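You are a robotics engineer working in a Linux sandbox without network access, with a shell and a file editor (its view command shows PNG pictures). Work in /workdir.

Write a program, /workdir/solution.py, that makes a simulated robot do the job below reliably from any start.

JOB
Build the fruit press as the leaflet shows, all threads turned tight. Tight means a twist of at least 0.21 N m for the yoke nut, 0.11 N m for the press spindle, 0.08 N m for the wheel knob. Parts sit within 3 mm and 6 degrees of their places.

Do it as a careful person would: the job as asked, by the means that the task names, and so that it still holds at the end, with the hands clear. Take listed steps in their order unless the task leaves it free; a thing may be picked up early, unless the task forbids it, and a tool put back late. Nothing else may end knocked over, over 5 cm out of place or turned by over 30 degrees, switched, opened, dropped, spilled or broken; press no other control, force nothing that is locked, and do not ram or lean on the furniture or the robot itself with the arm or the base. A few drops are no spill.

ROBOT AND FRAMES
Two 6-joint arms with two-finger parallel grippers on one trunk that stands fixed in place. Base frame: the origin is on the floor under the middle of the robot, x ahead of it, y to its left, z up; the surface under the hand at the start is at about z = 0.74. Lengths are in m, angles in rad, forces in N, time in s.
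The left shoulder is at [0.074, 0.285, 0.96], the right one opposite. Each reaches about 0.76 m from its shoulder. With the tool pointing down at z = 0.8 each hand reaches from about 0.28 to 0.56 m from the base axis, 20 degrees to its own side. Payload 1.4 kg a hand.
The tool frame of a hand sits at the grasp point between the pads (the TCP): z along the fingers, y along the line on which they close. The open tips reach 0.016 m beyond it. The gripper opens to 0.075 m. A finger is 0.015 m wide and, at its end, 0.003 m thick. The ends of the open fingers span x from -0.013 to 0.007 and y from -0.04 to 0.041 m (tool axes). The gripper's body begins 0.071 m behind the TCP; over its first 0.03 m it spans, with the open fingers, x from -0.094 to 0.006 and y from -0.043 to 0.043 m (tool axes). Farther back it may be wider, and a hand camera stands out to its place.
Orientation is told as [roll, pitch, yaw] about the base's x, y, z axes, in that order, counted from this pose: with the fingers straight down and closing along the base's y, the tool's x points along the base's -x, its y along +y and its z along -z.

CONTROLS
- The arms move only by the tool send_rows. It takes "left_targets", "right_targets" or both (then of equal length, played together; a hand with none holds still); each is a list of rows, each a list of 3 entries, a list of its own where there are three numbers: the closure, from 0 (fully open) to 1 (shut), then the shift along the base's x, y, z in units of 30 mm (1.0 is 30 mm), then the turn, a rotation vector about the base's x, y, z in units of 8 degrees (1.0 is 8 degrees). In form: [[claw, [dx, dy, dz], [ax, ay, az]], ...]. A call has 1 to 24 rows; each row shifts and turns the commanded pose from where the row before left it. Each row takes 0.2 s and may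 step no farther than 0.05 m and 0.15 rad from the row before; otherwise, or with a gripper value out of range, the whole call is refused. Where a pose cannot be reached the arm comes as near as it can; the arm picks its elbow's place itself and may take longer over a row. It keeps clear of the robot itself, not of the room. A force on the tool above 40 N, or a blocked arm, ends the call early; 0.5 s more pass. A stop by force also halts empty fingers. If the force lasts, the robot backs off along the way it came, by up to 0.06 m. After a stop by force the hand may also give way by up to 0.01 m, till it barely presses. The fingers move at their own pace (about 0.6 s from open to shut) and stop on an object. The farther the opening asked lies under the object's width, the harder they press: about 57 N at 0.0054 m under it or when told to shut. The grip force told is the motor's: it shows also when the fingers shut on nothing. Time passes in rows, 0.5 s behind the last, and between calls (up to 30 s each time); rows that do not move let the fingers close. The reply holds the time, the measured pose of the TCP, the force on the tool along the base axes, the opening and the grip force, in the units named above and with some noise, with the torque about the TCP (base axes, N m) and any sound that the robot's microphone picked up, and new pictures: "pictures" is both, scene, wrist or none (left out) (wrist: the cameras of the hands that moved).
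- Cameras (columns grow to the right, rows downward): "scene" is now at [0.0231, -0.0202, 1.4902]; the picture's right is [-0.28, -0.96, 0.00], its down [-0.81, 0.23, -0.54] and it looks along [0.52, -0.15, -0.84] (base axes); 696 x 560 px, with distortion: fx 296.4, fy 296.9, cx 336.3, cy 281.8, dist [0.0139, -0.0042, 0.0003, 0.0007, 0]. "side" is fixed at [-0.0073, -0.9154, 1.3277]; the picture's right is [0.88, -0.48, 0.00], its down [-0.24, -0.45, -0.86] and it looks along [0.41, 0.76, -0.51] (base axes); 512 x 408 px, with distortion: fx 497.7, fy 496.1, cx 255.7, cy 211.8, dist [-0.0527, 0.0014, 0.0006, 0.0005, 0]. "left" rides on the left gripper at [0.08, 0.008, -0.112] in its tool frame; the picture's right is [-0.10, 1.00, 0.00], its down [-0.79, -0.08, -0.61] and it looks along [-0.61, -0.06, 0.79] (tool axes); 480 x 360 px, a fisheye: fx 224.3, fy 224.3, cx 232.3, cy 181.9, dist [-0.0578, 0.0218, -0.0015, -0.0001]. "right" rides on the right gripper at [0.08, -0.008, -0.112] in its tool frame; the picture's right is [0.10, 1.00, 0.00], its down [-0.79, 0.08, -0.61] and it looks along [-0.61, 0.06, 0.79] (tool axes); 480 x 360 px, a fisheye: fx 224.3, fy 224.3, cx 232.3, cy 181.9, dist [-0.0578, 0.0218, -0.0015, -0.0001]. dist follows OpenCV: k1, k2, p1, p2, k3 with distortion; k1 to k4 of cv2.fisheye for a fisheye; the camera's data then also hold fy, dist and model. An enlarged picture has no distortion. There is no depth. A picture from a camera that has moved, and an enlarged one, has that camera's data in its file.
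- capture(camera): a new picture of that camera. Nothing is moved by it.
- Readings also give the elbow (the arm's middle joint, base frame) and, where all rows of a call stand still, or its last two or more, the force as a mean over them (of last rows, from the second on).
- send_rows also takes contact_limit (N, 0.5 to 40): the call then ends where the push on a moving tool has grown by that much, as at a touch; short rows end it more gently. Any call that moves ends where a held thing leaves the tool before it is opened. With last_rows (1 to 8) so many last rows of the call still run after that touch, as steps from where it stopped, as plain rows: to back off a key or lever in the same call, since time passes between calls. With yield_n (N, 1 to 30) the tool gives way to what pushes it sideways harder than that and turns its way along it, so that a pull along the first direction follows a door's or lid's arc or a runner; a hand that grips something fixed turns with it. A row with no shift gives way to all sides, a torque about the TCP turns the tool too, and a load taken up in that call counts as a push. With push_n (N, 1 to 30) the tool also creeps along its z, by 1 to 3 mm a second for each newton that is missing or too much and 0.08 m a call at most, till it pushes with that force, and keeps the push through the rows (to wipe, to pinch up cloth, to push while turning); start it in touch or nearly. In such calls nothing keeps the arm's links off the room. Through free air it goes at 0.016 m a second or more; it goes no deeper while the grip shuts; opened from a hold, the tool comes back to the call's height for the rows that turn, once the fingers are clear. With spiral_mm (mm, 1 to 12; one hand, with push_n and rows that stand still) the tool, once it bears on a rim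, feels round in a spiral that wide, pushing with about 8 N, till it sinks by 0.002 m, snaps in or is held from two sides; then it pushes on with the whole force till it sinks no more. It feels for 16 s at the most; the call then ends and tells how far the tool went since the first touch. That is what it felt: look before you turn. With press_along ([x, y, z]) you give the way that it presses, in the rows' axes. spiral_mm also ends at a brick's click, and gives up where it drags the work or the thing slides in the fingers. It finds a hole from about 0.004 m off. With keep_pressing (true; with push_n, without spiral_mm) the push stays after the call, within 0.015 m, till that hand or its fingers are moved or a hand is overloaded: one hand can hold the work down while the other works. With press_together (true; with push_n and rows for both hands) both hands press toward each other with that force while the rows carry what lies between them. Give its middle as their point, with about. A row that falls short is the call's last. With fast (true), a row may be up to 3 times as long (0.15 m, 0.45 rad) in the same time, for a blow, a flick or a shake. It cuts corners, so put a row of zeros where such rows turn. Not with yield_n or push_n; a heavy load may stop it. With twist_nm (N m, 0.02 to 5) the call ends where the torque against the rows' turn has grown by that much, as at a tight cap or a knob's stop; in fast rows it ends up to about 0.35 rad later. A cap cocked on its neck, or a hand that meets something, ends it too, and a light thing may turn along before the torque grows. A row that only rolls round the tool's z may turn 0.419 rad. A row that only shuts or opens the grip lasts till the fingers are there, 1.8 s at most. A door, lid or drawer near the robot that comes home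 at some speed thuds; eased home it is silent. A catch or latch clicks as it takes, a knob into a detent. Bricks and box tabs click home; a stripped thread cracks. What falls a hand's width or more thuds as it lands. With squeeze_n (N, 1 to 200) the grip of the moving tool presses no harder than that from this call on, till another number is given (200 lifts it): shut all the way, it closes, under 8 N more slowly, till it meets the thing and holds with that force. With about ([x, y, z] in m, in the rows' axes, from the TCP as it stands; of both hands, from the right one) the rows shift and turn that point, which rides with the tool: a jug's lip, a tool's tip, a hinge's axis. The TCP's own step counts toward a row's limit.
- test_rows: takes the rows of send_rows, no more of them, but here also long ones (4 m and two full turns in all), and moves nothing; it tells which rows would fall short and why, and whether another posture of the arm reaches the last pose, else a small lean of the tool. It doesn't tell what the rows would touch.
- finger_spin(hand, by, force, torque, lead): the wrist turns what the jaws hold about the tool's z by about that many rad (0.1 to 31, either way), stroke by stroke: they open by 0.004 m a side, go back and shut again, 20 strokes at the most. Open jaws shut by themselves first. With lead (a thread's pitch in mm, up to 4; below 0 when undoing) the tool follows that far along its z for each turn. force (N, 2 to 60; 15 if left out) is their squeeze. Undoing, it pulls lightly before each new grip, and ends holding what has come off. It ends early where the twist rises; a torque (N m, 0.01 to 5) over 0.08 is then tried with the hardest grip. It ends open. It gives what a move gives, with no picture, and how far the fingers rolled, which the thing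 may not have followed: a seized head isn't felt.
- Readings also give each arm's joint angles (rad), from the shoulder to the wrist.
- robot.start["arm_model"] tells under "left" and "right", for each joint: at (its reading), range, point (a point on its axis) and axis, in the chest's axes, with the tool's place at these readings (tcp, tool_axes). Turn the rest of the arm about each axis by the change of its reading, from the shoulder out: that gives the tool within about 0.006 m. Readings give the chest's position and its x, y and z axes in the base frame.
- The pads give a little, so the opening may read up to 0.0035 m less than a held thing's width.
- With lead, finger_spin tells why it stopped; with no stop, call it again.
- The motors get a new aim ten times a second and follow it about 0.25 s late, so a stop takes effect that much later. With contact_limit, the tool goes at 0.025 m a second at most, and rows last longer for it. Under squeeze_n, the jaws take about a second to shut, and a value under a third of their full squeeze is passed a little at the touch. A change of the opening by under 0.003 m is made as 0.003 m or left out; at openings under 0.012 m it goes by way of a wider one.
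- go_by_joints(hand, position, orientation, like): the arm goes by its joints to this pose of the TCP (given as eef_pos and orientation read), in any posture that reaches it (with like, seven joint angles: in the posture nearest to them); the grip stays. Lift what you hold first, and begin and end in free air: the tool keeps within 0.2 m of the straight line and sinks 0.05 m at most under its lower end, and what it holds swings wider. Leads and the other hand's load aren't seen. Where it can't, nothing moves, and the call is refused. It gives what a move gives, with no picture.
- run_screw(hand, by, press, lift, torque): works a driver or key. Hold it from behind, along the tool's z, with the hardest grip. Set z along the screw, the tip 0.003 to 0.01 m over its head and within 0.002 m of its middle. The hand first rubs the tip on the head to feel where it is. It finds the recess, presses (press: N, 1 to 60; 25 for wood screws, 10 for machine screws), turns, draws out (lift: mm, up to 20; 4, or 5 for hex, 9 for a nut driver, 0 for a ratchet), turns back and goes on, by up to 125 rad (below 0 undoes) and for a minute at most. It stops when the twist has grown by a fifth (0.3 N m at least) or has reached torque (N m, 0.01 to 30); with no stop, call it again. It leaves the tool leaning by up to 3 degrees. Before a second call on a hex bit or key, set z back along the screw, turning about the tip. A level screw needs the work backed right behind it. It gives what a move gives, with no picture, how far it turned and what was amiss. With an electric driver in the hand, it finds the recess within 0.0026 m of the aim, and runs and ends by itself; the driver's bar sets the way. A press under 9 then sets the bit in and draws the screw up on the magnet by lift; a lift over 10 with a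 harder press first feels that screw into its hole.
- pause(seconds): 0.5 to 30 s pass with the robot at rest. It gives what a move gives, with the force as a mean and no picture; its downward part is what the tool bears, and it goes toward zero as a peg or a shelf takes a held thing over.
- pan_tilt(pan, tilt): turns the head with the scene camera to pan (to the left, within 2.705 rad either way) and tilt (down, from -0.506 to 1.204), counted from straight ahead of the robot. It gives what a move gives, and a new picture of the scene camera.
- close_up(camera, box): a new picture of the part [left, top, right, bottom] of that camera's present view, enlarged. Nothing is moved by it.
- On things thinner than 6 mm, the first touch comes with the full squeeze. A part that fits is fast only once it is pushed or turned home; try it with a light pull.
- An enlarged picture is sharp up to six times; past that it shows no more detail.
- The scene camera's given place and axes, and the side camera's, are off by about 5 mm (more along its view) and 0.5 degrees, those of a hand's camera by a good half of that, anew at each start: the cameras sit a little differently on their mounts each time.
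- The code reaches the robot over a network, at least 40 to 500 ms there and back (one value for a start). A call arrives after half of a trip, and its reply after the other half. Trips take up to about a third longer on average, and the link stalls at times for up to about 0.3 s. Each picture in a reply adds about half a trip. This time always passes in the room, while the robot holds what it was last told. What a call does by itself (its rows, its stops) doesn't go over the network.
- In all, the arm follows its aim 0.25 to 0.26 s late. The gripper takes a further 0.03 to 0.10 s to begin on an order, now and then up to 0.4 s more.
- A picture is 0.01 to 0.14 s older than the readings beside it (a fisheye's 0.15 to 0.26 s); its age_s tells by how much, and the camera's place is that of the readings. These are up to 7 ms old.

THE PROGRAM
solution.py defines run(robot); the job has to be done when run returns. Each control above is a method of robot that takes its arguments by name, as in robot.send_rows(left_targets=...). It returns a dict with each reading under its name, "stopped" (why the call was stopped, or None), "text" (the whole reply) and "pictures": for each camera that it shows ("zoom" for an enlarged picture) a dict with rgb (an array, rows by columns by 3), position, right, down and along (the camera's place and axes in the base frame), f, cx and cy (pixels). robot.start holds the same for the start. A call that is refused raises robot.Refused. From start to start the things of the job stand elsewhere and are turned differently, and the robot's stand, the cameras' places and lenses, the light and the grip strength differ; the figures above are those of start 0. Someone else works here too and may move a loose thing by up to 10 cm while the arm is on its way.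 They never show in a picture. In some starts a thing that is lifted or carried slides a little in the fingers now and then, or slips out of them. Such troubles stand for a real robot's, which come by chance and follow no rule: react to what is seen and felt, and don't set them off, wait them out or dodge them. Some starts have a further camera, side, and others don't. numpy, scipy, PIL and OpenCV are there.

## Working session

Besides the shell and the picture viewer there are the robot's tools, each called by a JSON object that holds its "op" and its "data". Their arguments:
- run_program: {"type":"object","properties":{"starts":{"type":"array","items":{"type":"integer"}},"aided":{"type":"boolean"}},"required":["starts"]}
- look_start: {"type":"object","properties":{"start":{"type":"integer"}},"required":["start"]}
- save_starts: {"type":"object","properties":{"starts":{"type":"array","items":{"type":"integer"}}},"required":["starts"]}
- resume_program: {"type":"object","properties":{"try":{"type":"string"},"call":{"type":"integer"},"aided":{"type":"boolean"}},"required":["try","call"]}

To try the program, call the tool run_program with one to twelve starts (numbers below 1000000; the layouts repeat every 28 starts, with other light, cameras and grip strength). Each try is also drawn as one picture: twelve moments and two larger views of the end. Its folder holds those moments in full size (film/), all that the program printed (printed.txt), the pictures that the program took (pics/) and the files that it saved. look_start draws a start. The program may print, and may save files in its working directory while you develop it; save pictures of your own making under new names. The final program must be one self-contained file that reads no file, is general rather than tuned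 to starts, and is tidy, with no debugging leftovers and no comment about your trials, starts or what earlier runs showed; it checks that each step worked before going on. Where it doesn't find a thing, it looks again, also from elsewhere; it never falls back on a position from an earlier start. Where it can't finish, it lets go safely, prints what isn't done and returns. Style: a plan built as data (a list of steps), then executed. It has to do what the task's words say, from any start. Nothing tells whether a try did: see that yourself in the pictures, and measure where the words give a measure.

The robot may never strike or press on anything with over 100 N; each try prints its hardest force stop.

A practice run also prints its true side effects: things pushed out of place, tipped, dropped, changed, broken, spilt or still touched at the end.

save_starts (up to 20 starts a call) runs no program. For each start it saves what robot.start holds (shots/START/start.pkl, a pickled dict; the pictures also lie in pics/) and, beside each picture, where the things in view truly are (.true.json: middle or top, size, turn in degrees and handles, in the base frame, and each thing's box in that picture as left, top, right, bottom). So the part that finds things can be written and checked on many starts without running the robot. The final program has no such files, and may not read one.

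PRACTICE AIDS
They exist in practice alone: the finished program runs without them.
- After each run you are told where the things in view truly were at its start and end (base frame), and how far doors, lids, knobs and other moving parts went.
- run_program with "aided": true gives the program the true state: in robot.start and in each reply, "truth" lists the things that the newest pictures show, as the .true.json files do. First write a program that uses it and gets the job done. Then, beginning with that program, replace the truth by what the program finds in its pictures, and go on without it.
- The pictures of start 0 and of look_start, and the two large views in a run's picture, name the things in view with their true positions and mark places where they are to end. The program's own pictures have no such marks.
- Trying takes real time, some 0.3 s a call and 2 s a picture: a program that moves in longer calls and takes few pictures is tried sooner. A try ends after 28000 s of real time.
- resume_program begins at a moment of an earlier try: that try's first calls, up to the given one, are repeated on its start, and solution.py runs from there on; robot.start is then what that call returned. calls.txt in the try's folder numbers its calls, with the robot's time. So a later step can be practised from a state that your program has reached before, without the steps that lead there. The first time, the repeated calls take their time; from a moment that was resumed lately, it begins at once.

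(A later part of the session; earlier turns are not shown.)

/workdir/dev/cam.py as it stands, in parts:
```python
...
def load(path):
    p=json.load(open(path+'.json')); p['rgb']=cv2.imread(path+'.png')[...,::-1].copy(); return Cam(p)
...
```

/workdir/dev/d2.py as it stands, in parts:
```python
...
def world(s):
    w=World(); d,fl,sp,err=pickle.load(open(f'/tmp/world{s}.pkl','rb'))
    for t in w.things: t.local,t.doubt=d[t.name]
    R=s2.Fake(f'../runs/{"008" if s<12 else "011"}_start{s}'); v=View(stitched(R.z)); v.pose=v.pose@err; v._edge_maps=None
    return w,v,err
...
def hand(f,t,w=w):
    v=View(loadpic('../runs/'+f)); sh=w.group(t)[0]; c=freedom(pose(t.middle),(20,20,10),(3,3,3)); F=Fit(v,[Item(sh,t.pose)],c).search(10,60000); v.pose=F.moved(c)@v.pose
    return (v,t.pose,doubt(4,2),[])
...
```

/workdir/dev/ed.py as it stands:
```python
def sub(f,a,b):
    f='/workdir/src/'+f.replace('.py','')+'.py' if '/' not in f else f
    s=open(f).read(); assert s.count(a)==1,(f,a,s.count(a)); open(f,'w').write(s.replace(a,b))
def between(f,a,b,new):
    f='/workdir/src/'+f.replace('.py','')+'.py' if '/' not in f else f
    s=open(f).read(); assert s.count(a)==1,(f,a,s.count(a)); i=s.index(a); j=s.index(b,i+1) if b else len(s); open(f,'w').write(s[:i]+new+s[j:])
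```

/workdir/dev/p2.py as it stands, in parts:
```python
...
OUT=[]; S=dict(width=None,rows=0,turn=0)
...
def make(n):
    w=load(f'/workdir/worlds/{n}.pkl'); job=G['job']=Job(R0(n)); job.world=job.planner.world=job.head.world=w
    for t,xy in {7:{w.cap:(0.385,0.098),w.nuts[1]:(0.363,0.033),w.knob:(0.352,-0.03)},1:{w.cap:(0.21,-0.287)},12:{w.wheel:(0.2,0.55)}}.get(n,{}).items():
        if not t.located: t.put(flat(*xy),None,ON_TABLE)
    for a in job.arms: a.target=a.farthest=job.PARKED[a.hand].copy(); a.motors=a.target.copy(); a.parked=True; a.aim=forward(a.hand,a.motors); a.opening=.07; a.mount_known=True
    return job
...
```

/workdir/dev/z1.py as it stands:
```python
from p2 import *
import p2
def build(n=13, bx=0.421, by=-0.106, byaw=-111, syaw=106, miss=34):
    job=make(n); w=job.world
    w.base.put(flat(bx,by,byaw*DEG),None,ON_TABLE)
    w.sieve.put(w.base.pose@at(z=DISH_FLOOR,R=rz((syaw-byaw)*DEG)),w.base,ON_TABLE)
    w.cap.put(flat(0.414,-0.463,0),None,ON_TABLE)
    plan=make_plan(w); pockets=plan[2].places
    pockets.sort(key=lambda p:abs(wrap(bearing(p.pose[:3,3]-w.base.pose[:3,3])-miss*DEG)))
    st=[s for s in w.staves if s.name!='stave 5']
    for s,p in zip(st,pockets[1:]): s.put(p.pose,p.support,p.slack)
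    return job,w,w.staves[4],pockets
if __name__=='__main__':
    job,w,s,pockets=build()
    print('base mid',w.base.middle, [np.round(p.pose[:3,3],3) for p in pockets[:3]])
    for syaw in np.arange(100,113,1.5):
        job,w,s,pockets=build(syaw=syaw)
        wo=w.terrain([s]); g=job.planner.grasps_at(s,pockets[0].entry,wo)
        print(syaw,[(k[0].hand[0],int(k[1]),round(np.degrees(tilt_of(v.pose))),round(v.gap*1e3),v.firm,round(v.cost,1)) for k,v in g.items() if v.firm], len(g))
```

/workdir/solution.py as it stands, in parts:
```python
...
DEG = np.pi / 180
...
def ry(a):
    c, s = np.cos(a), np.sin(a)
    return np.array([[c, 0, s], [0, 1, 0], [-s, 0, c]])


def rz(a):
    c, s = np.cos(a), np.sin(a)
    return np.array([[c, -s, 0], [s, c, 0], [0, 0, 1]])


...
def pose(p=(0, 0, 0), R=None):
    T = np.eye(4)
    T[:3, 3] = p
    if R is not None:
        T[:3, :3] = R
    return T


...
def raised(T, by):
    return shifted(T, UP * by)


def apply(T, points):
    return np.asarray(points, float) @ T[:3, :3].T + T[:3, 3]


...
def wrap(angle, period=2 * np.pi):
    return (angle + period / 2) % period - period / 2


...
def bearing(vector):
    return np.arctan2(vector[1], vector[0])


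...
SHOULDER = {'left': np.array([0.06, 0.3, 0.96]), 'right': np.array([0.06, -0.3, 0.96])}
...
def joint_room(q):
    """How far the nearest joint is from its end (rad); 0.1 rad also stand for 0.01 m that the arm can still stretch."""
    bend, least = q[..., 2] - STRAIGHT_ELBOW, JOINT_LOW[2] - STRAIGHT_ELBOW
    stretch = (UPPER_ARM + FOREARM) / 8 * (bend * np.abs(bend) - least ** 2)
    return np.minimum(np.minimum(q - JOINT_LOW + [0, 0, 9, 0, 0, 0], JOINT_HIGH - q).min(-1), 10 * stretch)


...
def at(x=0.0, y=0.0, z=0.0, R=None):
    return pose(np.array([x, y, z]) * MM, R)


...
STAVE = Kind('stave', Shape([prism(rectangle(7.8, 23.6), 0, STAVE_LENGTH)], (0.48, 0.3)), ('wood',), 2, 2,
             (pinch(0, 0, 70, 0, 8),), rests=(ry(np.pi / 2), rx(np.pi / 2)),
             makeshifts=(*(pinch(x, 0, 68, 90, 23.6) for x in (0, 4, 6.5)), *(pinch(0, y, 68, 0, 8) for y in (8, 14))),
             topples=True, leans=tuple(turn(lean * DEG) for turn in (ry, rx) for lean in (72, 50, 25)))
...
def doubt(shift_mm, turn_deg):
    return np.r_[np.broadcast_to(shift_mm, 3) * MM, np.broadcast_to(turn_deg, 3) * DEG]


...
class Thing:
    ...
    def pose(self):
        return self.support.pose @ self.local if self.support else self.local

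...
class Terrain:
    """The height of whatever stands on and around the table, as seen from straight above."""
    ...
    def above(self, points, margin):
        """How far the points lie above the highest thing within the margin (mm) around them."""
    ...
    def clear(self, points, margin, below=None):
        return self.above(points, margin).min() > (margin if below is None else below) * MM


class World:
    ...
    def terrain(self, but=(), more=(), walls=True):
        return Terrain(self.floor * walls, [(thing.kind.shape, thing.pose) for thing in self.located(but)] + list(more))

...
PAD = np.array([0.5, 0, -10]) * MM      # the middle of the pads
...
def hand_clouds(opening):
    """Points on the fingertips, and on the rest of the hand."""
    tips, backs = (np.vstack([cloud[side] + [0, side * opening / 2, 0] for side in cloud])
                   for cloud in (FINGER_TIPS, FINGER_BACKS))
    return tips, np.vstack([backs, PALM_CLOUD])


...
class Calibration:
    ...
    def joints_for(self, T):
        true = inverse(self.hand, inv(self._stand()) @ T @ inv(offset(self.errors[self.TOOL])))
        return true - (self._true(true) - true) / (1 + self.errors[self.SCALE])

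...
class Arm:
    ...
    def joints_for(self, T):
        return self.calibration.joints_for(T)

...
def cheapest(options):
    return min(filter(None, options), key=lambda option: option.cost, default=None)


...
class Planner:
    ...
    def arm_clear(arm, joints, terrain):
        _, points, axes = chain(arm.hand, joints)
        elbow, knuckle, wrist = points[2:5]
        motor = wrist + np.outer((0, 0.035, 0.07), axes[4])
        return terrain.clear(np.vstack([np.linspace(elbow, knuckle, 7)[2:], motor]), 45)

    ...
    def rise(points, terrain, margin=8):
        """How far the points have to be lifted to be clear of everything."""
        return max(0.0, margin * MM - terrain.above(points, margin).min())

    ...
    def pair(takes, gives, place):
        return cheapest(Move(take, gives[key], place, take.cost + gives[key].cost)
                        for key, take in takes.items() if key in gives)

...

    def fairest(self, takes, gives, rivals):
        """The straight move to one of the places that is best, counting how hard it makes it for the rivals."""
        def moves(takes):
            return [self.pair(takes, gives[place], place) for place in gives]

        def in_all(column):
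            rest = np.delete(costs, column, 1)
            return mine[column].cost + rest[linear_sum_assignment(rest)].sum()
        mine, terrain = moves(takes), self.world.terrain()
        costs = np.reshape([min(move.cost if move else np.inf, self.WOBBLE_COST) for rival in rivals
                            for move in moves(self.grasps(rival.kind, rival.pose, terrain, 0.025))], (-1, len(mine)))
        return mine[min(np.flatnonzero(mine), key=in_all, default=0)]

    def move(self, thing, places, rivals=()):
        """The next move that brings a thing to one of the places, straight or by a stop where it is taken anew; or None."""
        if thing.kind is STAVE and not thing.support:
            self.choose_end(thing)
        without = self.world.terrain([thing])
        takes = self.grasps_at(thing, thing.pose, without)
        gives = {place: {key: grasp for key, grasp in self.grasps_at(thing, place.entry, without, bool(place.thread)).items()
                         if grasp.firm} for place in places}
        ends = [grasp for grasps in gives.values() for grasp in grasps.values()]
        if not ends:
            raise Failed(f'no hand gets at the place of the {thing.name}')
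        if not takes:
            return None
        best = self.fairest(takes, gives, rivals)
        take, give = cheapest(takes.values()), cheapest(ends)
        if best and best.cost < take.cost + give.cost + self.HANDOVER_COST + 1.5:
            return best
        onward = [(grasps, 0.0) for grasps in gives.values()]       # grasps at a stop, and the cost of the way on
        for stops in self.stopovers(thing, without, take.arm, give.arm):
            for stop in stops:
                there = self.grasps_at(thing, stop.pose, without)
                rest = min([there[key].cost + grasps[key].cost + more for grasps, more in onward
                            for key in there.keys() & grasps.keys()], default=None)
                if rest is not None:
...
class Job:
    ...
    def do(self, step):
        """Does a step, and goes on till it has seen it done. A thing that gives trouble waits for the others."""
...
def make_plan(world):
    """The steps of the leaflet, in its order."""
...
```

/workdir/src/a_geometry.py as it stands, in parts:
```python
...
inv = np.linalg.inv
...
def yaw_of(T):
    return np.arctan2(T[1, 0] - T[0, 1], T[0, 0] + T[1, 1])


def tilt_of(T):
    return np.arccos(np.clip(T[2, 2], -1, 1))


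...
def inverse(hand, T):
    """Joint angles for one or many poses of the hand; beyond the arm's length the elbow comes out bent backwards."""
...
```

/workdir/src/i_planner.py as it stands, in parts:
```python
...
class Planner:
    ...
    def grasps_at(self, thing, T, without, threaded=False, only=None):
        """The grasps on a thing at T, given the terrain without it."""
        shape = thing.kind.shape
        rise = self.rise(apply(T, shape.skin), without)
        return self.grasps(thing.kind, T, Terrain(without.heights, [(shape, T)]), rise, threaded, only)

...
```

```bash
cd /workdir/dev && export OMP_NUM_THREADS=1 OPENBLAS_NUM_THREADS=1 && grep -n "JOINT_LOW *=\|JOINT_HIGH *=\|JOINT_LOW, JOINT_HIGH\|POST_X.*=" -A1 ../solution.py | head; sed -n 1417,1480p ../solution.py | grep -n "def " ; grep -n "def joints_for" -A8 ../solution.py; cat > z2.py <<'EOF'
from z1 import *
job,w,s,pockets=build()
P=job.planner; wo=w.terrain([s]); T=pockets[0].entry; kind=STAVE
terr=Terrain(wo.heights,[(kind.shape,T)]); rise=P.rise(apply(T,kind.shape.skin),wo); print('rise',rise)
for arm in job.arms:
  for flip in (0,np.pi):
    for tilt in np.arange(-50,51,5):
        frame,width=kind.pinches[0]
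        H=T@frame@at(R=rz(flip)@ry(-tilt*DEG))@pose(-PAD)
        q=arm.joints_for(H); r0=joint_room(q); r1=joint_room(arm.joints_for(raised(H,rise)))
        out=[]
        for gap,_ in P.GAPS:
            tips,rest=hand_clouds(width+2*gap)
            out.append(f"{terr.above(apply(H,tips),2).min()*1e3:.0f}/{terr.above(apply(H,rest),4).min()*1e3:.0f}/{terr.above(apply(H,rest),2).min()*1e3:.0f}")
        if min(r0,r1)>-0.25: print(arm.hand[0],int(flip>0),tilt,np.round(q,2),f'{r0:.2f} {r1:.2f}',out,P.arm_clear(arm,q,terr))
EOF
python3 z2.py 2>&1 | cut -c1-200
```

```text
129:JOINT_LOW = np.array([-2.58, -1.5359, STRAIGHT_ELBOW + 0.3, -1.5359, -1.5359, -2.0595])
130:JOINT_HIGH = np.array([2.58, 2.0595, 3.0543, 1.5359, 1.5359, 2.0595])
131-BENDING = np.array([0, -0.5, 1, -0.5, 0, 0])        # how the elbow bends under a steady hand
--
383:POST_X, POST_SHOULDER, STUD_TOP, DISH_FLOOR = 94.2, 142.0, 172.0, 22.0
384-SIEVE_FLOOR, SIEVE_TOP, STAVE_RING, STAVE_LENGTH = 3.0, 18.0, 50.0, 76.0
--
411:                   prism(3.8, POST_SHOULDER, STUD_TOP, place=side @ at(POST_X), show='ts')]
412-    return Shape(solids)
--
9:    def __init__(self, hand):
16:    def _stand(self):
19:    def _true(self, joints):
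23:    def pose_at(self, joints):
26:    def joints_for(self, T):
30:    def freedom(self, motors, sides):
43:    def learn(self, sides, free, amounts, covariance):
1442:    def joints_for(self, T):
1443-        true = inverse(self.hand, inv(self._stand()) @ T @ inv(offset(self.errors[self.TOOL])))
1444-        return true - (self._true(true) - true) / (1 + self.errors[self.SCALE])
1445-
1446-    def freedom(self, motors, sides):
1447-        """Readies the filter for a picture; gives how far the hand may be from where it is thought to be."""
1448-        kept = np.ones(36)
1449-        kept[self.DRIFT] = 0.9 * np.exp(-norm(motors - self.last) / 0.6)
1450-        self.errors, self.covariance, self.last = self.errors * kept, self.covariance * np.outer(kept, kept), motors
--
1524:    def joints_for(self, T):
1525-        return self.calibration.joints_for(T)
1526-
1527-    def _rows(self, command, fast):
1528-        """The rows from the present aim to the pose at these motor angles."""
1529-        goal = forward(self.hand, within_reach(command, 0.08))
1530-        shift, turn = goal[:3, 3] - self.aim[:3, 3], rlog(goal[:3, :3] @ self.aim[:3, :3].T)
1531-        count = int(max(norm(shift) / 0.0495, norm(turn) / 0.149) / (3 if fast else 1)) + 1
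1532-        self.aim, self.unladen_aim = goal, pose(self.unladen_aim[:3, 3] + shift, rexp(turn) @ self.unladen_aim[:3, :3])
rise 0.08374999999999999
l 0 20 [-0.75  1.11  0.67  1.02 -0.08 -0.22] 0.06 -0.21 ['62/34/45', '62/17/29', '47/1/22'] True
l 0 25 [-0.74  0.96  0.96  0.79 -0.1  -0.22] 0.28 0.00 ['61/11/11', '61/11/11', '46/0/11'] True
l 0 30 [-0.73  0.87  1.17  0.59 -0.12 -0.21] 0.50 0.22 ['61/-6/2', '61/-6/2', '46/-6/2'] True
l 0 35 [-0.72  0.79  1.34  0.41 -0.14 -0.21] 0.73 0.44 ['61/-22/-19', '61/-22/-19', '46/-20/-20'] True
l 0 40 [-0.72  0.73  1.49  0.24 -0.17 -0.2 ] 0.95 0.67 ['61/-30/-30', '61/-33/-28', '46/-33/-28'] True
l 0 45 [-0.71  0.69  1.62  0.07 -0.19 -0.19] 1.17 0.89 ['60/-40/-37', '60/-40/-37', '45/-40/-37'] True
l 0 50 [-0.7   0.66  1.73 -0.1  -0.21 -0.18] 1.32 1.12 ['60/-46/-46', '60/-46/-45', '45/-45/-45'] True
r 0 -35 [ 0.22  1.15  0.83  1.41  0.56 -1.13] 0.13 -0.20 ['54/-6/-5', '54/-7/-6', '-7/-7/-7'] True
r 0 -30 [ 0.24  1.08  0.91  1.35  0.49 -1.17] 0.19 -0.13 ['55/-4/-3', '55/-5/-4', '-5/-5/-5'] True
r 0 -25 [ 0.27  1.03  0.97  1.29  0.41 -1.21] 0.24 -0.08 ['57/-2/-0', '56/-4/-2', '-4/-4/-4'] True
r 0 -20 [ 0.29  0.98  1.02  1.25  0.33 -1.25] 0.29 -0.03 ['63/0/2', '58/-2/0', '-2/-2/-2'] True
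r 0 -15 [ 0.32  0.94  1.06  1.21  0.25 -1.29] 0.32 0.00 ['63/2/5', '59/-0/2', '-0/-0/-0'] True
r 0 -10 [ 0.35  0.9   1.1   1.18  0.17 -1.32] 0.36 0.03 ['63/7/7', '62/1/4', '1/1/1'] True
r 0 -5 [ 0.38  0.87  1.13  1.15  0.09 -1.36] 0.38 0.06 ['64/9/13', '64/3/6', '3/3/3'] True
r 0 0 [ 0.41  0.85  1.16  1.13 -0.   -1.39] 0.40 0.08 ['64/12/16', '63/8/8', '49/4/8'] True
r 0 5 [ 0.44  0.83  1.18  1.12 -0.09 -1.42] 0.42 0.10 ['63/17/19', '63/10/14', '48/4/10'] True
r 0 10 [ 0.48  0.82  1.2   1.11 -0.17 -1.45] 0.43 0.11 ['63/21/25', '63/11/15', '48/3/11'] True
r 0 15 [ 0.51  0.81  1.21  1.1  -0.26 -1.49] 0.43 0.12 ['62/28/32', '62/17/23', '47/2/17'] True
r 0 20 [ 0.55  0.81  1.22  1.1  -0.35 -1.52] 0.44 0.12 ['62/34/45', '62/17/29', '47/1/22'] True
r 0 25 [ 0.58  0.81  1.22  1.11 -0.44 -1.56] 0.43 0.12 ['61/11/11', '61/11/11', '46/0/11'] True
r 0 30 [ 0.61  0.82  1.22  1.12 -0.52 -1.59] 0.42 0.11 ['61/-6/2', '61/-6/2', '46/-6/2'] True
r 0 35 [ 0.65  0.84  1.21  1.13 -0.61 -1.64] 0.40 0.10 ['61/-22/-19', '61/-22/-19', '46/-20/-20'] True
r 0 40 [ 0.68  0.86  1.2   1.16 -0.7  -1.68] 0.38 0.07 ['61/-30/-30', '61/-33/-28', '46/-33/-28'] True
r 0 45 [ 0.71  0.89  1.17  1.19 -0.78 -1.73] 0.33 0.04 ['60/-40/-37', '60/-40/-37', '45/-40/-37'] True
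r 0 50 [ 0.74  0.93  1.14  1.24 -0.86 -1.79] 0.27 -0.00 ['60/-46/-46', '60/-46/-45', '45/-45/-45'] True
r 1 -50 [ 0.85  1.13  1.03  1.28 -0.83  1.18] 0.26 0.02 ['63/-87/-86', '49/-87/-82', '-12/-82/-78'] True
r 1 -45 [ 0.84  1.07  1.08  1.22 -0.76  1.23] 0.31 0.06 ['63/-82/-82', '50/-82/-77', '-10/-77/-73'] True
r 1 -40 [ 0.82  1.02  1.12  1.18 -0.68  1.28] 0.35 0.09 ['63/-77/-77', '52/-77/-72', '-9/-72/-62'] True
r 1 -35 [ 0.8   0.98  1.16  1.15 -0.6   1.32] 0.39 0.12 ['63/-73/-73', '53/-73/-67', '-7/-67/-65'] True
r 1 -30 [ 0.78  0.94  1.18  1.13 -0.51  1.36] 0.41 0.13 ['63/-68/-68', '54/-68/-63', '-5/-63/-61'] True
r 1 -25 [ 0.75  0.9   1.2   1.11 -0.43  1.4 ] 0.43 0.14 ['63/-64/-64', '56/-64/-58', '-4/-58/-51'] True
r 1 -20 [ 0.72  0.88  1.21  1.1  -0.35  1.43] 0.44 0.14 ['63/-60/-59', '57/-55/-55', '-2/-55/-46'] True
r 1 -15 [ 0.69  0.85  1.22  1.09 -0.26  1.47] 0.44 0.14 ['63/-54/-50', '58/-50/-50', '-1/-50/-42'] True
r 1 -10 [ 0.66  0.83  1.23  1.09 -0.17  1.5 ] 0.44 0.14 ['63/-46/-46', '59/-46/-46', '1/-46/-46'] True
r 1 -5 [ 0.63  0.82  1.23  1.1  -0.09  1.53] 0.44 0.13 ['64/-41/-41', '62/-41/-41', '3/-41/-39'] True
r 1 0 [ 0.6   0.81  1.22  1.11 -0.    1.57] 0.43 0.12 ['63/-35/-35', '63/-35/-34', '49/-34/-34'] True
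r 1 5 [0.56 0.81 1.21 1.12 0.09 1.6 ] 0.42 0.10 ['63/-30/-27', '63/-30/-27', '48/-27/-27'] True
r 1 10 [0.53 0.82 1.2  1.14 0.17 1.63] 0.40 0.08 ['62/-19/-19', '62/-19/-17', '48/-17/-17'] True
r 1 15 [0.5  0.83 1.18 1.16 0.26 1.67] 0.37 0.05 ['62/-11/-9', '62/-11/-9', '47/-11/-9'] True
r 1 20 [0.46 0.84 1.15 1.19 0.35 1.71] 0.34 0.01 ['61/-2/-2', '61/-2/-1', '47/-1/-1'] True
r 1 25 [0.43 0.87 1.12 1.23 0.43 1.75] 0.30 -0.03 ['61/7/10', '61/6/10', '46/0/11'] True
r 1 30 [0.4  0.9  1.08 1.28 0.51 1.8 ] 0.26 -0.08 ['61/20/22', '61/10/15', '46/-1/8'] True
r 1 35 [0.36 0.94 1.03 1.33 0.59 1.85] 0.20 -0.14 ['61/16/23', '61/6/12', '46/-2/6'] True
r 1 40 [0.33 0.98 0.97 1.4  0.67 1.9 ] 0.14 -0.21 ['61/10/14', '61/5/10', '46/-3/5'] True
```

```bash
cd /workdir && sed -n 182,190p solution.py && sed -n 1527,1680p solution.py; cat dev/sol_nut.py; cat dev/drop.py | head -30 | cut -c1-220
```

```text
def within_reach(q, straighter=0.0):
    """The nearest joint angles that the arm can take, if the elbow may be that much straighter than otherwise."""
    low = JOINT_LOW - [0, 0, straighter, 0, 0, 0]
    return np.clip(q + BENDING * np.maximum(0, low[2] - q[..., 2:3]), low, JOINT_HIGH)

# ---------------------------------------------------------------- solid models (given in mm, kept in m)

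EDGE_STEP = 1.2 * MM

    def _rows(self, command, fast):
        """The rows from the present aim to the pose at these motor angles."""
        goal = forward(self.hand, within_reach(command, 0.08))
        shift, turn = goal[:3, 3] - self.aim[:3, 3], rlog(goal[:3, :3] @ self.aim[:3, :3].T)
        count = int(max(norm(shift) / 0.0495, norm(turn) / 0.149) / (3 if fast else 1)) + 1
        self.aim, self.unladen_aim = goal, pose(self.unladen_aim[:3, 3] + shift, rexp(turn) @ self.unladen_aim[:3, :3])
        return [[self.closure, (shift / count / 0.03).tolist(), (turn / count / (8 * DEG)).tolist()]] * count

    def _command(self, joints, lead=0.0):
        return joints + (self.FRICTION - self.play) * self.sides + lead

    def lead_for(self, joints, force):
        """How far the commands have to lead these joint angles for the hand to push with that force."""
        return jacobian(self.hand, joints)[:3].T @ force / self.STIFFNESS

    def _send(self, rows, lead=0.0, **options):
        for first in range(0, len(rows), 24):
            reply = self.take(self.robot.send_rows(**{f'{self.hand}_targets': rows[first:first + 24]}, **options))
            if reply['stopped'] or 'out of reach' in reply['text']:
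                goal = self.calibration.pose_at(self.target)
                self.resume(1.0, 0.0 if reply['stopped'] else lead)
                self.unladen_aim = self.aim
                if reply['stopped']:
                    self.take(self.robot.pause(seconds=1))
                    raise Blocked(f"the {self.hand} arm {reply['stopped']}")
                if self.miss(goal) > 0.015 or np.any(lead):
                    raise FellShort(f'the {self.hand} arm falls short')
                return

    def resume(self, share, lead=0.0):
        """After a move through free air: takes the place where the arm came to rest as that of its command."""
        self.aim = blend(self.aim, forward(self.hand, self._command(self.joints, lead)), share)
        self.target = self.farthest = self.joints
        if not self.held:
            self.unladen_aim = self.aim

    def bear_load(self):
        """After a lift: makes up for how far the arm sinks under a heavy load."""
        if self.held and (self.calibration.pose_at(self.target) - self.pose)[2, 3] > 6 * MM:
            self.resume(0.8)

    def relax(self):
        """Stays in place, but neither pushes nor bears a load any longer."""
        self.aim, self.target, self.farthest = self.unladen_aim, self.joints, self.joints
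        self.follow([self.joints])

    def _rest(self):
        return [self.closure, [0, 0, 0], [0, 0, 0]]

    def follow(self, path, exact=True, lead=0.0, still=0, jaws=None, **options):
        """Goes through these joint angles, after setting the jaws. lead is added to the commands, to bear a force."""
        rows, self.parked = [], False
        if jaws is not None:
            self.set_opening(jaws)
            rows.append(self._rest())
        for joints in path:
            sides = np.where((joints - self.farthest) * self.sides < -0.002, -self.sides, self.sides)
            sides = np.where(sides == 0, np.sign(joints - self.target), sides)
            self.farthest = np.where((joints - self.farthest) * sides > 0, joints, self.farthest)
            turned, self.sides = (sides != self.sides).any(), sides
            if turned and exact:
                rows += self._rows(self._command(self.target, lead), options.get('fast'))
            rows += self._rows(self._command(joints, lead), options.get('fast'))
            self.target = joints
        self._send(rows + [self._rest()] * still, lead=lead, **options)

    def straight(self, T, step=0.02, start=()):
        """The joint angles along a straight way to T from the last target, or from the end of the path start."""
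        start = self.calibration.pose_at([self.target, *start][-1])
        twist = twist_of(inv(start) @ T)
        count = int(max(norm(twist[:3]) / step, norm(twist[3:]) / 0.1)) + 1
        path = self.joints_for(np.array([blend(start, T, (k + 1) / count) for k in range(count)]))
        if joint_room(path[-1]) < -0.05:
            raise Failed(f'the {self.hand} arm does not reach that far')
        return list(path[joint_room(path) >= -0.05])

    def line_up(self, T, height, step, beyond=0.0):
        """The joint angles from T straight up by that height, or till the arm is that far beyond its reach."""
        heights = np.linspace(0, height, int(np.ceil(height / step - 1e-6)) + 1)
        line = self.joints_for(np.array([raised(T, z) for z in heights]))
        return [line[0], *within_reach(line[1:1 + np.argmax(np.r_[joint_room(line[1:]), -9] < -beyond)])]

    def lift(self, height, step=8 * MM):
        self.follow(self.line_up(self.calibration.pose_at(self.target), max(height, 0), step, 0.2)[1:], still=1)

    def back_out(self):
        """Goes back up to where it came down from."""
        top, self.way_out = self.way_out, None
        self.lift(self.calibration.pose_at(top)[2, 3] - self.pose[2, 3])
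        self.follow(np.linspace(self.target, top, 8)[1:], exact=False)

    def run_up(self, T):
        """The last two steps to T, such that each joint arrives the way it will go on when the hand is lowered."""
        joints = self.joints_for(T)
        onward = self.joints_for(raised(T, -0.01)) - joints
        sides = np.where(np.abs(onward) > 0.002, np.sign(onward), [1, 1, 1, -1, -1, 1])
        return [joints - sides * self.BACK_OFF, joints]

    def miss(self, T):
        """How far the pads, and what they hold, are from where they would be with the hand at T."""
        points = np.vstack([PAD, apply(self.hold, self.held.kind.shape.skin[::9])]) if self.held else PAD[None]
        return norm(apply(self.pose, points) - apply(T, points), axis=1).max()

    def arrive(self, path, T):
        """Goes along the path and on to T, which is in free air."""
        self.follow([*path, *self.run_up(T)], exact=False, still=1)
        self.resume(0.4 if self.miss(T) < 2.5 * MM else 0.8)

    def descent(self, T, height):
        """The joint angles from that height over T slowly down to T."""
        line = self.line_up(T, height, 3 * MM, 0.03)
        return [self.run_up(self.calibration.pose_at(line[-1]))[0], *line[::-1]]

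    def come_down(self, T, height=12 * MM):
        """Goes to that height over T, and from there down to T."""
        descent = self.descent(T, height)
        top, now = self.calibration.pose_at(descent[1]), self.calibration.pose_at(self.target)
        below = top[2, 3] - now[2, 3]
        way = self.line_up(now, below, max(6 * MM, below / 4), 0.03)[1:] if below > 4 * MM else []
        self.follow([*way, *self.straight(top, start=way[-1:])[:-1], *descent], still=1)

    def settle(self, T, tolerance, tries=2):
        """Brings the hand to T, which is in free air, till it is within the tolerance."""
        for _ in range(tries):
            if self.miss(T) > tolerance:
                self.come_down(T)
                self.resume(0.3 if self.miss(T) < 2.5 * MM else 0.7)

    def set_opening(self, opening):
        """Takes effect with the next move."""
        self.closure = float(np.clip(1 - opening / WIDEST, 0, 1))

    def jaws(self, opening):
        self.set_opening(opening)
        self._send([self._rest()])

    def cloud(self, opening=None):
        """Points all over the hand and what it holds."""
        held = [apply(self.hold, self.held.kind.shape.skin)] if self.held else []
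        return np.vstack([*hand_clouds(opening or self.opening), *held])

    def screens(self):
        """The hand itself, which hides a part of its camera's view."""
        T = self.pose
        return [Item(PALM, T, rides=True)] + [Item(FINGERS[side], T @ pose((0, side * self.opening / 2, 0)), rides=True)
                                              for side in FINGERS]

    def picture(self, points, half):
        """A picture of the hand's camera: the whole, or an enlarged one of that many px around these points."""
        if points is None:
            view = View(self.robot.capture(camera=self.hand)['pictures'][self.hand])
        else:
            self.lens.pose = self.pose @ self.mount
            pixels, room = self.lens.project(points), np.array([165, 150]) - half
import sys
sys.path.insert(0,'/workdir/dev')
from drop import *
send1=Arm._send; S=dict(n=0)
def spy(a,rows,**k):
    try: return send1(a,rows,**k)
    finally:
        if 'twist_nm' in k:
            S['n']+=1; b=G['job'].world.base; x=S['start'][:3,0]*[1,1,0]; y=S['start'][:3,1]*[1,1,0]
            if S['n']==2: b.local=shifted(b.local,x*.009+y*.004); Job.DRAG=0; log('NOTE inject 9/4')
            elif S['n']==5: b.local=shifted(b.local,-x*.015); Job.DRAG=999; log('NOTE inject -15')
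            else: Job.DRAG=10
Arm._send=spy
hook(Job,'tighten',lambda j,t,p,g,s:S.update(start=s))
def run(robot):
    try:
        job,extra=begin(robot); plan=make_plan(job.world); st=plan[7]; st.things=[job.world.nuts[1]]
        st.places=[max(st.places,key=lambda p:p.pose[1,3])]
        try: job.do(st)
        except Exception: crash()
        job.retire()
    except Exception: crash()
# dev only: lets a carried thing go after some rows, to practise finding it
from wrap import *
send0=Arm._send
def send(a,rows,**k):
    n=G.get('drop')
    if n is None or not a.held: return send0(a,rows,**k)
    if n>=len(rows): G['drop']=n-len(rows); return send0(a,rows,**k)
    G['drop']=None; c=1-(a.held_width+5*MM)/WIDEST
    try: send0(a,rows[:n]+[[c]+r[1:] for r in rows[n:n+2]]+[[1,[0,0,0],[0,0,0]]]*3,**k)
    except Blocked: pass
    a.resume(1.0); a.unladen_aim=a.aim; a.take(a.robot.pause(seconds=1)); log('NOTE dropped',a.held.name,'from',fmt((apply(a.pose@a.hold,a.held.kind.shape.centre)-UP*TABLE_Z)*1e3,0))
    raise Blocked('dropped')
Arm._send=send
def bfind(w,views):
    if w.spare is None: return
    os.makedirs('finds',exist_ok=True)
    vs=[(dict(rgb=cv2.imencode('.png',view.rgb)[1],f=view.focal[0],fy=view.focal[1],cx=view.centre[0],cy=view.centre[1],model=view.model,dist=view.dist,position=view.pose[:3,3],right=view.pose[:3,0],down=view.pose[:3,1],
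    save('',vs,f"finds/{G['n']:04d}.pkl")
hook(World,'find_missing',bfind)
def show_truth(robot,p):
    t=robot._r.capture(camera='scene').get('truth') or []; G['n']+=1
    t=sorted([x for x in t if 'centre' in x],key=lambda x:norm(np.array(x['centre'][:2])-p[:2]))[:6]
    for x in t: log('TRUTH',{k:v for k,v in x.items() if k!='box'})
```

```bash
cd /workdir/dev && export OMP_NUM_THREADS=1 OPENBLAS_NUM_THREADS=1 && cat > z3.py <<'EOF'
from z1 import *
import json,glob
job,w,s,pockets=build(); arm=job.arms[1]
for f in sorted(glob.glob('/workdir/runs/047_start125/pics/*_right.json'))[-10:]:
    d=json.load(open(f)); C=pose(np.array(d['position']),np.array([d['right'],d['down'],d['along']]).T); H=C@inv(arm.mount)
    q=inverse('right',H)
    print(f[-14:],np.round(H[:3,3],3),'closing elev %.1f'%np.degrees(np.arcsin(H[2,1])),'tilt %.1f'%np.degrees(np.arctan2(-H[2,0],H[2,2])),'yaw %.0f'%np.degrees(yaw_of(H)),np.round(q,2))
for off in (0,-2,-4,-5,-6,-8):
    job,w,s,pockets=build(); job.arms[1].calibration.errors[3]=off*DEG
    g=job.planner.grasps_at(s,pockets[0].entry,w.terrain([s]))
    print(off,[(k[0].hand[0],round(np.degrees(tilt_of(v.pose))),round(v.cost,1)) for k,v in g.items() if v.firm])
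EOF
python3 z3.py 2>&1 | cut -c1-220; cat truthw.py | cut -c1-200 | head -40
```

```text
131_right.json [ 0.413 -0.121  0.808] closing elev 3.7 tilt 10.7 yaw 100 [ 0.63  0.82  1.41  1.05 -0.14  1.11]
188_right.json [ 0.357 -0.267  0.855] closing elev 3.6 tilt -19.1 yaw 70 [0.06 0.21 2.09 0.77 0.33 1.15]
207_right.json [ 0.412 -0.283  0.855] closing elev 3.8 tilt -30.0 yaw 70 [-0.08  0.37  1.9   0.79  0.52  1.28]
226_right.json [ 0.342 -0.316  0.855] closing elev 3.5 tilt -9.3 yaw 70 [-0.01  0.21  2.09  0.85  0.17  1.24]
246_right.json [ 0.395 -0.333  0.855] closing elev 3.6 tilt -20.1 yaw 70 [-0.15  0.37  1.88  0.89  0.36  1.37]
267_right.json [ 0.327 -0.365  0.855] closing elev 3.1 tilt 0.3 yaw 71 [-0.09  0.21  2.11  0.87  0.01  1.32]
285_right.json [ 0.376 -0.385  0.854] closing elev 3.9 tilt -10.1 yaw 70 [-0.22  0.37  1.88  0.94  0.18  1.45]
305_right.json [ 0.313 -0.411  0.854] closing elev -4.3 tilt -9.6 yaw -109 [-0.46  0.2   2.11  0.89 -0.17 -1.45]
328_right.json [ 0.365 -0.428  0.855] closing elev -3.4 tilt -9.2 yaw -109 [-0.45  0.38  1.87  0.94 -0.17 -1.47]
347_right.json [ 0.296 -0.462  0.855] closing elev -3.0 tilt -19.2 yaw -109 [-0.55  0.18  2.12  0.81 -0.34 -1.35]
0 [('r', 10, np.float64(3.1)), ('r', 10, np.float64(3.1)), ('r', 20, np.float64(3.4)), ('r', 20, np.float64(3.4)), ('r', 0, np.float64(4.2)), ('r', 0, np.float64(4.2)), ('r', 10, np.float64(5.1)), ('r', 10, np.float64(5.
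-2 [('r', 20, np.float64(4.5)), ('r', 20, np.float64(4.5)), ('r', 10, np.float64(4.6)), ('r', 10, np.float64(4.6)), ('r', 0, np.float64(4.8)), ('r', 0, np.float64(4.8))]
-4 [('r', 10, np.float64(5.1)), ('r', 10, np.float64(5.1)), ('r', 20, np.float64(5.4)), ('r', 20, np.float64(5.4))]
-5 [('r', 20, np.float64(5.7)), ('r', 20, np.float64(5.7))]
-6 []
-8 []
from shapes_p import *
import pickle
PB,OB,_=pickle.load(open('/workdir/dev/ba1.pkl','rb'))
PB['sieve']['dot']=1.5; PB['hoop']['h']=15; PB['hoop']['t']=12
SHP={n:build(n,p) for n,p in PB.items()}
def world_from_truth(tr):
    O={};k=0;st=[]
    for t in tr:
        c=t['centre']; y=np.radians(t['yaw']); n=t['name']
        if n=='press base': O['base']=('base',flat(c[0],c[1],y+0)@at(0,12.5)) if abs(wrap(y+np.pi/2))<1.5 else None
        if n=='sieve base': O['sieve']=('sieve',flat(c[0],c[1],y))
        if n=='top hoop': O['hoop']=('hoop',flat(c[0],c[1],y))
        if n=='press block': O['block']=('block',flat(c[0],c[1]))
        if n=='thrust cap': O['cap']=('cap',flat(c[0],c[1]))
        if n=='press yoke': O['yoke']=('yoke',flat(c[0],c[1],y))
        if n=='beech stave': O[f'stave{k}']=('stave',flat(c[0],c[1],y,.748)); k+=1; st.append(c); ys=y
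    if k==10: O['rack']=('rack',flat(*np.mean(st,0)[:2],ys))
    return O
if __name__=='__main__':
    mv,tr=pickle.load(open('../runs/010_start0/mv.pkl','rb')); O=world_from_truth(tr)
    for n in O: print(n,(O[n][1][:3,3]-OB[n][1][:3,3])*1000,np.degrees(yaw_of(O[n][1])),np.degrees(yaw_of(OB[n][1])))
    for s in PB: print(s,{k:round(float(v),1) for k,v in PB[s].items()})
```

```bash
cd /workdir/dev && export OMP_NUM_THREADS=1 OPENBLAS_NUM_THREADS=1 && cp ../solution.py final_v3.py && cat lib.py | head -20 && cat > e_.py <<'EOF'
from ed import *
sub('i_planner', '''    def fairest(self, takes, gives, rivals):
        """The straight move to one of the places that is best, counting how hard it makes it for the rivals."""
        def moves(takes):
            return [self.pair(takes, gives[place], place) for place in gives]

''', '''    def gives(self, thing, place, without):
        grasps = self.grasps_at(thing, place.entry, without, bool(place.thread))
        return {key: grasp for key, grasp in grasps.items() if grasp.firm}

    def fairest(self, takes, gives, rivals):
        """The straight move to one of the places that is best, counting how hard the others will be for the rivals."""
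        def moves(takes, gives):
            return [self.pair(takes, gives[place], place) for place in gives]

        def hemmed_in(place):
            return Terrain(terrain.heights, [(rivals[0].kind.shape, other.pose) for other in gives if other is not place])

''')
sub('i_planner', '''        mine, terrain = moves(takes), self.world.terrain()
''', '''        mine, terrain = moves(takes, gives), self.world.terrain()
        later = {place: self.gives(rivals[0], place, hemmed_in(place)) for place in gives if rivals}
''')
sub('i_planner', '''                            for move in moves(self.grasps(rival.kind, rival.pose, terrain, 0.025))], (-1, len(mine)))
''', '''                            for move in moves(self.grasps(rival.kind, rival.pose, terrain, 0.025), later)], (-1, len(mine)))
''')
sub('i_planner', '''        gives = {place: {key: grasp for key, grasp in self.grasps_at(thing, place.entry, without, bool(place.thread)).items()
                         if grasp.firm} for place in places}
''', '''        gives = {place: self.gives(thing, place, without) for place in places}
''')
sub('i_planner', '''        take, give = cheapest(takes.values()), cheapest(ends)
''', '''        take, give = cheapest(takes.values()), cheapest(gives[best.place].values() if best else ends)
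''')
EOF
python3 e_.py; cat > z4.py <<'EOF'
from p2 import *
import p2
def bc2(j,th,mv):
    if th.kind is STAVE and mv.place.support is j.world.sieve:
        a=mv.give.arm; sh=SHOULDER[a.hand]; b=j.world.base.pose[:3,3]
        rise=j.planner.rise(apply(mv.place.entry,th.kind.shape.skin),j.world.terrain([th]))
        OUT[-1]+=f"@{np.degrees(wrap(bearing(mv.place.pose[:3,3]-b)-bearing(b-sh))):.0f}/{joint_room(a.joints_for(raised(mv.give.pose,rise))):.2f}"
f0=Job.carry
def carry(j,th,mv):
    n=len(OUT); a=mv.give.arm; sh=SHOULDER[a.hand]; b=j.world.base.pose[:3,3]
    rise=j.planner.rise(apply(mv.place.entry,th.kind.shape.skin),j.world.terrain([th]))
    room=joint_room(a.joints_for(raised(mv.give.pose,rise)))
    tag=(f"@{np.degrees(wrap(bearing(mv.place.pose[:3,3]-b)-bearing(b-sh))):.0f}" if th.kind is STAVE else '')+(f"/{room:.2f}" if room<0.1 else '')
    try: return f0(j,th,mv)
    finally: OUT[n]+=tag
Job.carry=carry
steps=int(sys.argv[1]); wrist=float(sys.argv[2])
for code in map(int,sys.argv[3:]):
    n=code%100; rng=np.random.default_rng(code)
    t0=time.time(); OUT.clear(); S['rows']=0; job=make(n)
    for a in job.arms:
        c=a.calibration; c.errors[c.OFFSET]=rng.normal(size=6)*np.array([1,1,1.2,1.2,2,2])*DEG; c.errors[3]+=wrist*DEG
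        c.errors[c.STAND]=rng.normal(size=6)*doubt((4,4,1),(0.1,0.1,0.3))
    try:
        for st in make_plan(job.world)[:steps]: job.do(st)
    except KeyError as e: e=e.args[0]; OUT.append('FAILED '+str(e)+' @'+'<'.join(f.name for f in traceback.extract_tb(e.__traceback__)[::-1] if f.name!='g')[:40])
    print(code,' '.join(OUT),f"[{time.time()-t0:.0f}cpu]",flush=True)
EOF
ls ../worlds | tr '\n' ' '; (python3 z4.py 11 -4 13 113 > /tmp/za.txt 2>&1 &  python3 z4.py 11 -4 16 3 > /tmp/zb.txt 2>&1; wait); cat /tmp/za.txt /tmp/zb.txt | cut -c1-500
```

```text
import sys,glob,json,pickle,time,os
for _f in sorted(glob.glob('/workdir/src/*.py')): exec(compile(open(_f).read(),_f,'exec'))
np.set_printoptions(precision=4,suppress=True,linewidth=170)
U=np.r_[[1000]*3,[57.3]*3]
def loadpic(path):
    if path.endswith('.png'): path=path[:-4]
    p=json.load(open(path+'.json')); p['rgb']=cv2.imread(path+'.png')[...,::-1].copy(); return p
def draw(F,k=2,gamma=0.7,im=None):
    if im is None: im=cv2.resize((255*(F.view.rgb[...,::-1]/255.)**gamma).astype('uint8'),None,fx=k,fy=k,interpolation=cv2.INTER_CUBIC)
    if len(getattr(F,'owner',[])):
        px=F.view.project(F._points()[0]); hits=F.hits if len(getattr(F,'hits',[]))==len(px) else np.zeros(len(px))
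        for u,h in zip(px,hits):
            cv2.circle(im,tuple(int(v) for v in ((u+.5)*k-.5)*16),12,(0,255,0) if h>.5 else (0,0,255),-1,cv2.LINE_AA,4)
    return im
def truth(s): 
    out={}
    for f in glob.glob(f'/workdir/shots/{s}/pics/*.true.json'):
        t=json.load(open(f)); 
        for x in (t if isinstance(t,list) else t['things']): out[x['name'],tuple(x['centre'])]=x
    return list(out.values())
0.pkl 1.pkl 10.pkl 11.pkl 12.pkl 124.pkl 13.pkl 14.pkl 15.pkl 16.pkl 17.pkl 18.pkl 19.pkl 2.pkl 28.pkl 3.pkl 34.pkl 4.pkl 5.pkl 6.pkl 7.pkl 8.pkl 9.pkl 13 cap:r0> cap:r0> nut:l0> nut:l0> knob:r0> pull170r sieve:l10/0.07 r0@8 r0@152 r0G6@-136 r10@-64 r10@-28 r10@-100 r0@-172 r10G6@44 r20@116 r30@80 hoop:l50 block:r30 cap:r10 yoke:r10 nut:r20s3.2 SLIDE second nut l64 (-99 -16 0) nut:l40s2.2 spind:r20s1.9 wheel:l40 knob:r10s1.9 [113cpu]
113 cap:r0> cap:r0> nut:l10> nut:l10> knob:r0> pull170r sieve:l20 r0@8 r0@152 r10@-64 r0G6@-136 r10@-28 r10@-100 r0@-172 r10G6@44 r20@116 r30@80 hoop:l50 block:r30 cap:r10 yoke:r10 nut:r20s3.1 SLIDE second nut l64 (-99 -16 0) nut:l40s2.2 spind:r20s1.8 wheel:l40 knob:r20s2.2 [94cpu]
16 cap:r0> cap:r0> nut:r0> pull180r sieve:l20 sieve:l20 r0@15 r10@-57 r0@159 r0G6@-129 r10@-21 r10G6@51 r0@-165 r10@-93 r20@123 r30@87 SLIDE hoop l40 (-98 18 0) hoop:l30 block:r40 cap:r0 yoke:r10 nut:r10s1.9 nut:r0s3.2 spind:r20s2.1 wheel:l40 knob:r20s2.4 [102cpu]
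3 cap:r0> cap:r0> nut:r0> nut:r20g6> pull160r sieve:l10 sieve:l10 r20@-34 r0G6@38 r0@146 r0G6@-142 r0@2 r10@-106 r0@-178 r10@-70 r20@110 r30@74 SLIDE hoop l44 (-99 14 0) hoop:l30 block:r20 cap:r0 yoke:r0g4 nut:r0s3.2 nut:r20s2.3 spind:r10s2.1 wheel:l30 knob:r10s2.3 [98cpu]
```

```bash
cd /workdir/dev && export OMP_NUM_THREADS=1 OPENBLAS_NUM_THREADS=1 && (python3 z4.py 11 -6 213 200 201 202 204 205 206 207 208 > /tmp/za.txt 2>&1 &  python3 z4.py 11 -6 209 210 211 212 214 215 217 218 219 > /tmp/zb.txt 2>&1; wait); cat /tmp/za.txt /tmp/zb.txt | cut -c1-500
```

```text
Still running in the background as job /tmp/bash_jobs.1000/42a007e682e2 (pid 3623).
```

```bash
cat /tmp/za.txt /tmp/zb.txt | cut -c1-500
```

```text
213 cap:r0> cap:r0> nut:l10> nut:l10> knob:r0> pull170r sieve:l0 r20@8 r10@-64 r0@152 r0G6@-136 r10@-28 r10G6@44 r0@-172 r10@-100 r20@116 r30@80 hoop:l50 block:r30 cap:r10 yoke:r10 nut:r20s3.1 SLIDE second nut l64 (-99 11 0) nut:l40s2.2 spind:r20s1.8 wheel:l40 knob:r20s1.8 [104cpu]
200 cap:r0> cap:r0> knob:r0> pull120r sieve:r0 r0@16 r0@160 r10@-56 r0G6@-128 r0@-164 r10@-20 r10G6@52 r10@-92 r30@88 r20@124 hoop:l50 hoop:l50 block:r20 cap:r10 yoke:r10 nut:r0s3.2 nut:l30s1.5 spind:r20s1.9 wheel:l50 knob:r20s1.9 [88cpu]
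Trying again: no hand gets the thrust cap to its place.
201 pull20r pull20r sieve:r0 r0@-5 r20g6@-149/0.09 r10G6@67 r50mg6>@-141 r10@-77 r0@175 r10G6@-113 r10@-41 r10@31 r20@139 r30@103 hoop:l50 hoop:l50 block:r20 FAILED no hand gets the thrust cap to its place @rake<advance<do [77cpu]
Trying again: no hand gets the stave 3 to its place.
202 pull30r pull30r sieve:r0 r0@-2 r0@178 r0G6@-110 r20m>@-153 r0G6@70 r10@-74 FAILED no hand gets the stave 3 to its place @rake<advance<do [50cpu]
204 nut:r0> nut:r0> nut:r0> knob:r0> pull170r sieve:l10 sieve:l10 r20@18 r30@90 r10@-54 r0@162 r0G6@-126 r10G6@54 r10@-18 r10@-162 r10@126 r10@-90 hoop:l50 block:r20 cap:r20 yoke:r10 nut:r0s3.2 nut:r10s2.3 spind:r10s2.4 wheel:l20 knob:r10s2.3 [66cpu]
205 sieve:r0 sieve:r0 r0@24 r0@-48 r0@168 r0G6@-120 r0@-156 r10@-12 r10@-84 r10G6@60 r20@132 r30@96 hoop:r0 block:r10 cap:r0 yoke:r10 nut:r10s2.5 nut:r0s3.2 spind:r20s2.2 wheel:l20> wheel:l20> wheel:r10 knob:r30s2.3 [61cpu]
206 knob:r0> knob:r0> pull70r sieve:r0 r0@-9 r0G6@-117 r0G6@63 r0@171 r10@-81 r10@-153 r10@-45 r10@27 r20@135 r30@99 hoop:l40 hoop:l40 block:r20 cap:r20g6 yoke:r0m> yoke:r10 nut:r0s3.2 nut:l30s1.3 spind:r10s2.5 wheel:l0> wheel:r20 knob:r0> knob:r10s2.2 [70cpu]
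207 knob:r0> knob:r0> pull110r sieve:l0 sieve:l0 r10@16 r20@-20 r0@160 r10@-92 r10G6@-128 r10@-164 r20G6@52 r20@-56 r30@88 r20@124 hoop:l50 block:r20 cap:r20 yoke:r10 nut:l30g6s2.0 nut:r0s3.2 spind:r20s1.7 wheel:l40 knob:r20s1.7 [92cpu]
208 sieve:r0 sieve:r0 r0@18 r0@162 r10@-54 r0G6@-126 r0@-162 r10@-18 r10G6@54 r10@-90 r20@126 r30@90 hoop:l40 hoop:l40 block:r10 cap:r0 yoke:r20g4 nut:r0s3.2 nut:l0> nut:r10s2.2 spind:r20s2.1 wheel:l20> wheel:r10 knob:r10s1.9 [80cpu]
209 sieve:r0 sieve:r0 r0@-18 r0@162 r10G6@54 r10m>@-146 r0G6@-126 r10@-162 r30m>@-163 r10@-90 r20@18 r10@-54 r30@90 r20@126 hoop:r30 block:r10 cap:r0 yoke:r10 nut:r0s3.2 nut:r30s2.5 spind:r20s2.0 wheel:l0> wheel:l0> wheel:r20 knob:r20s2.1 [104cpu]
210 knob:r0> knob:r0> pull90r sieve:l20 sieve:l20 r10@5 r0@149 r0G6@-139 r10@-67 r10G6@41 r0@-175 r10@-103 r20g6@-31 r20@113 r0m>@-145 r30@77 hoop:l40 block:r20 cap:r10 yoke:r10 nut:r0s3.2 nut:r20s1.9 spind:r20s1.7 wheel:l30 knob:r20s1.9 [93cpu]
211 cap:r0> cap:r0> nut:l20> nut:l20> knob:r0> pull210r sieve:l30 r0@-4 r0@176 r0G6@-112 r0G6@68 r10@-76 r10@-148/0.07 r20@140 r10@32 r30@104 r10@-40 hoop:l50 block:r30 cap:r10 yoke:r10 nut:r0s3.2 nut:r20s2.7 spind:r20s2.4 wheel:l40 knob:r10s2.2 [70cpu]
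Trying again: the right arm finds no clear way.
212 cap:l0> cap:l0> nut:l0> pull170l sieve:l0 r10@42 r10@42 FAILED the right arm finds no clear way @go<travel<close_in<reach_for<carry<carry [40cpu]
Trying again: the right arm finds no clear way.
214 pull50r pull50r sieve:r20 r0@17 r0@161 r10@-55 r0G6@-127 r0@-163 r10@-19 r10G6@53 r10@-91 r20@125 r30@89 hoop:r30 block:r10 cap:r0 FAILED the right arm finds no clear way @go<travel<close_in<reach_for<carry<carry [45cpu]
215 cap:r0> cap:r0> nut:r0> pull90r sieve:l0 sieve:l0 r10@6 r0@150 r0G6@-138 r10@-66 r10G6@42 r0@-174 r20@114 r10@-102 r30@78 r10g6@-30 hoop:l20 block:r20 cap:r10 yoke:r10 nut:r0s3.2 nut:l20s1.6 spind:r20s1.8 wheel:l30 knob:r10s1.6 [65cpu]
217 knob:r0> knob:r0> pull80r sieve:r10 r0@13 r0@157 r10@-59 r0G6@-131 r0@-167 r10@-23 r10@-95 r10G6@49 r20@121 r30@85 hoop:l30 hoop:l30 block:r20 cap:r0 yoke:r10 nut:r0s3.2 nut:r20s2.1 spind:r20s1.9 wheel:l0> wheel:r20 knob:r30s2.1 [60cpu]
218 nut:r0> nut:r0> pull70r sieve:r0 r0@21 r10@-51 r0@165 r0G6@-123 r10@-159 r10@-15 r10@-87 r10G6@57 r20@129 r30@93 hoop:l30 hoop:l30 block:r20 cap:r10 yoke:r10 nut:r0s3.2 nut:r10s2.3 spind:r20s2.1 wheel:l0> wheel:r20 knob:r10s1.9 [73cpu]
219 pull70r pull70r sieve:r0 r0@-11 r0@169 r10G6@61 r0G6@-119 r10@-83 r10@-155 r10@-47 r10@25 r20@133 r30@97 hoop:l50 hoop:l50 block:r10 cap:r10 yoke:r10 nut:r0s3.2 nut:r10s2.4 spind:r20s2.2 wheel:l10> wheel:r20 knob:r10s1.6 [79cpu]
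```

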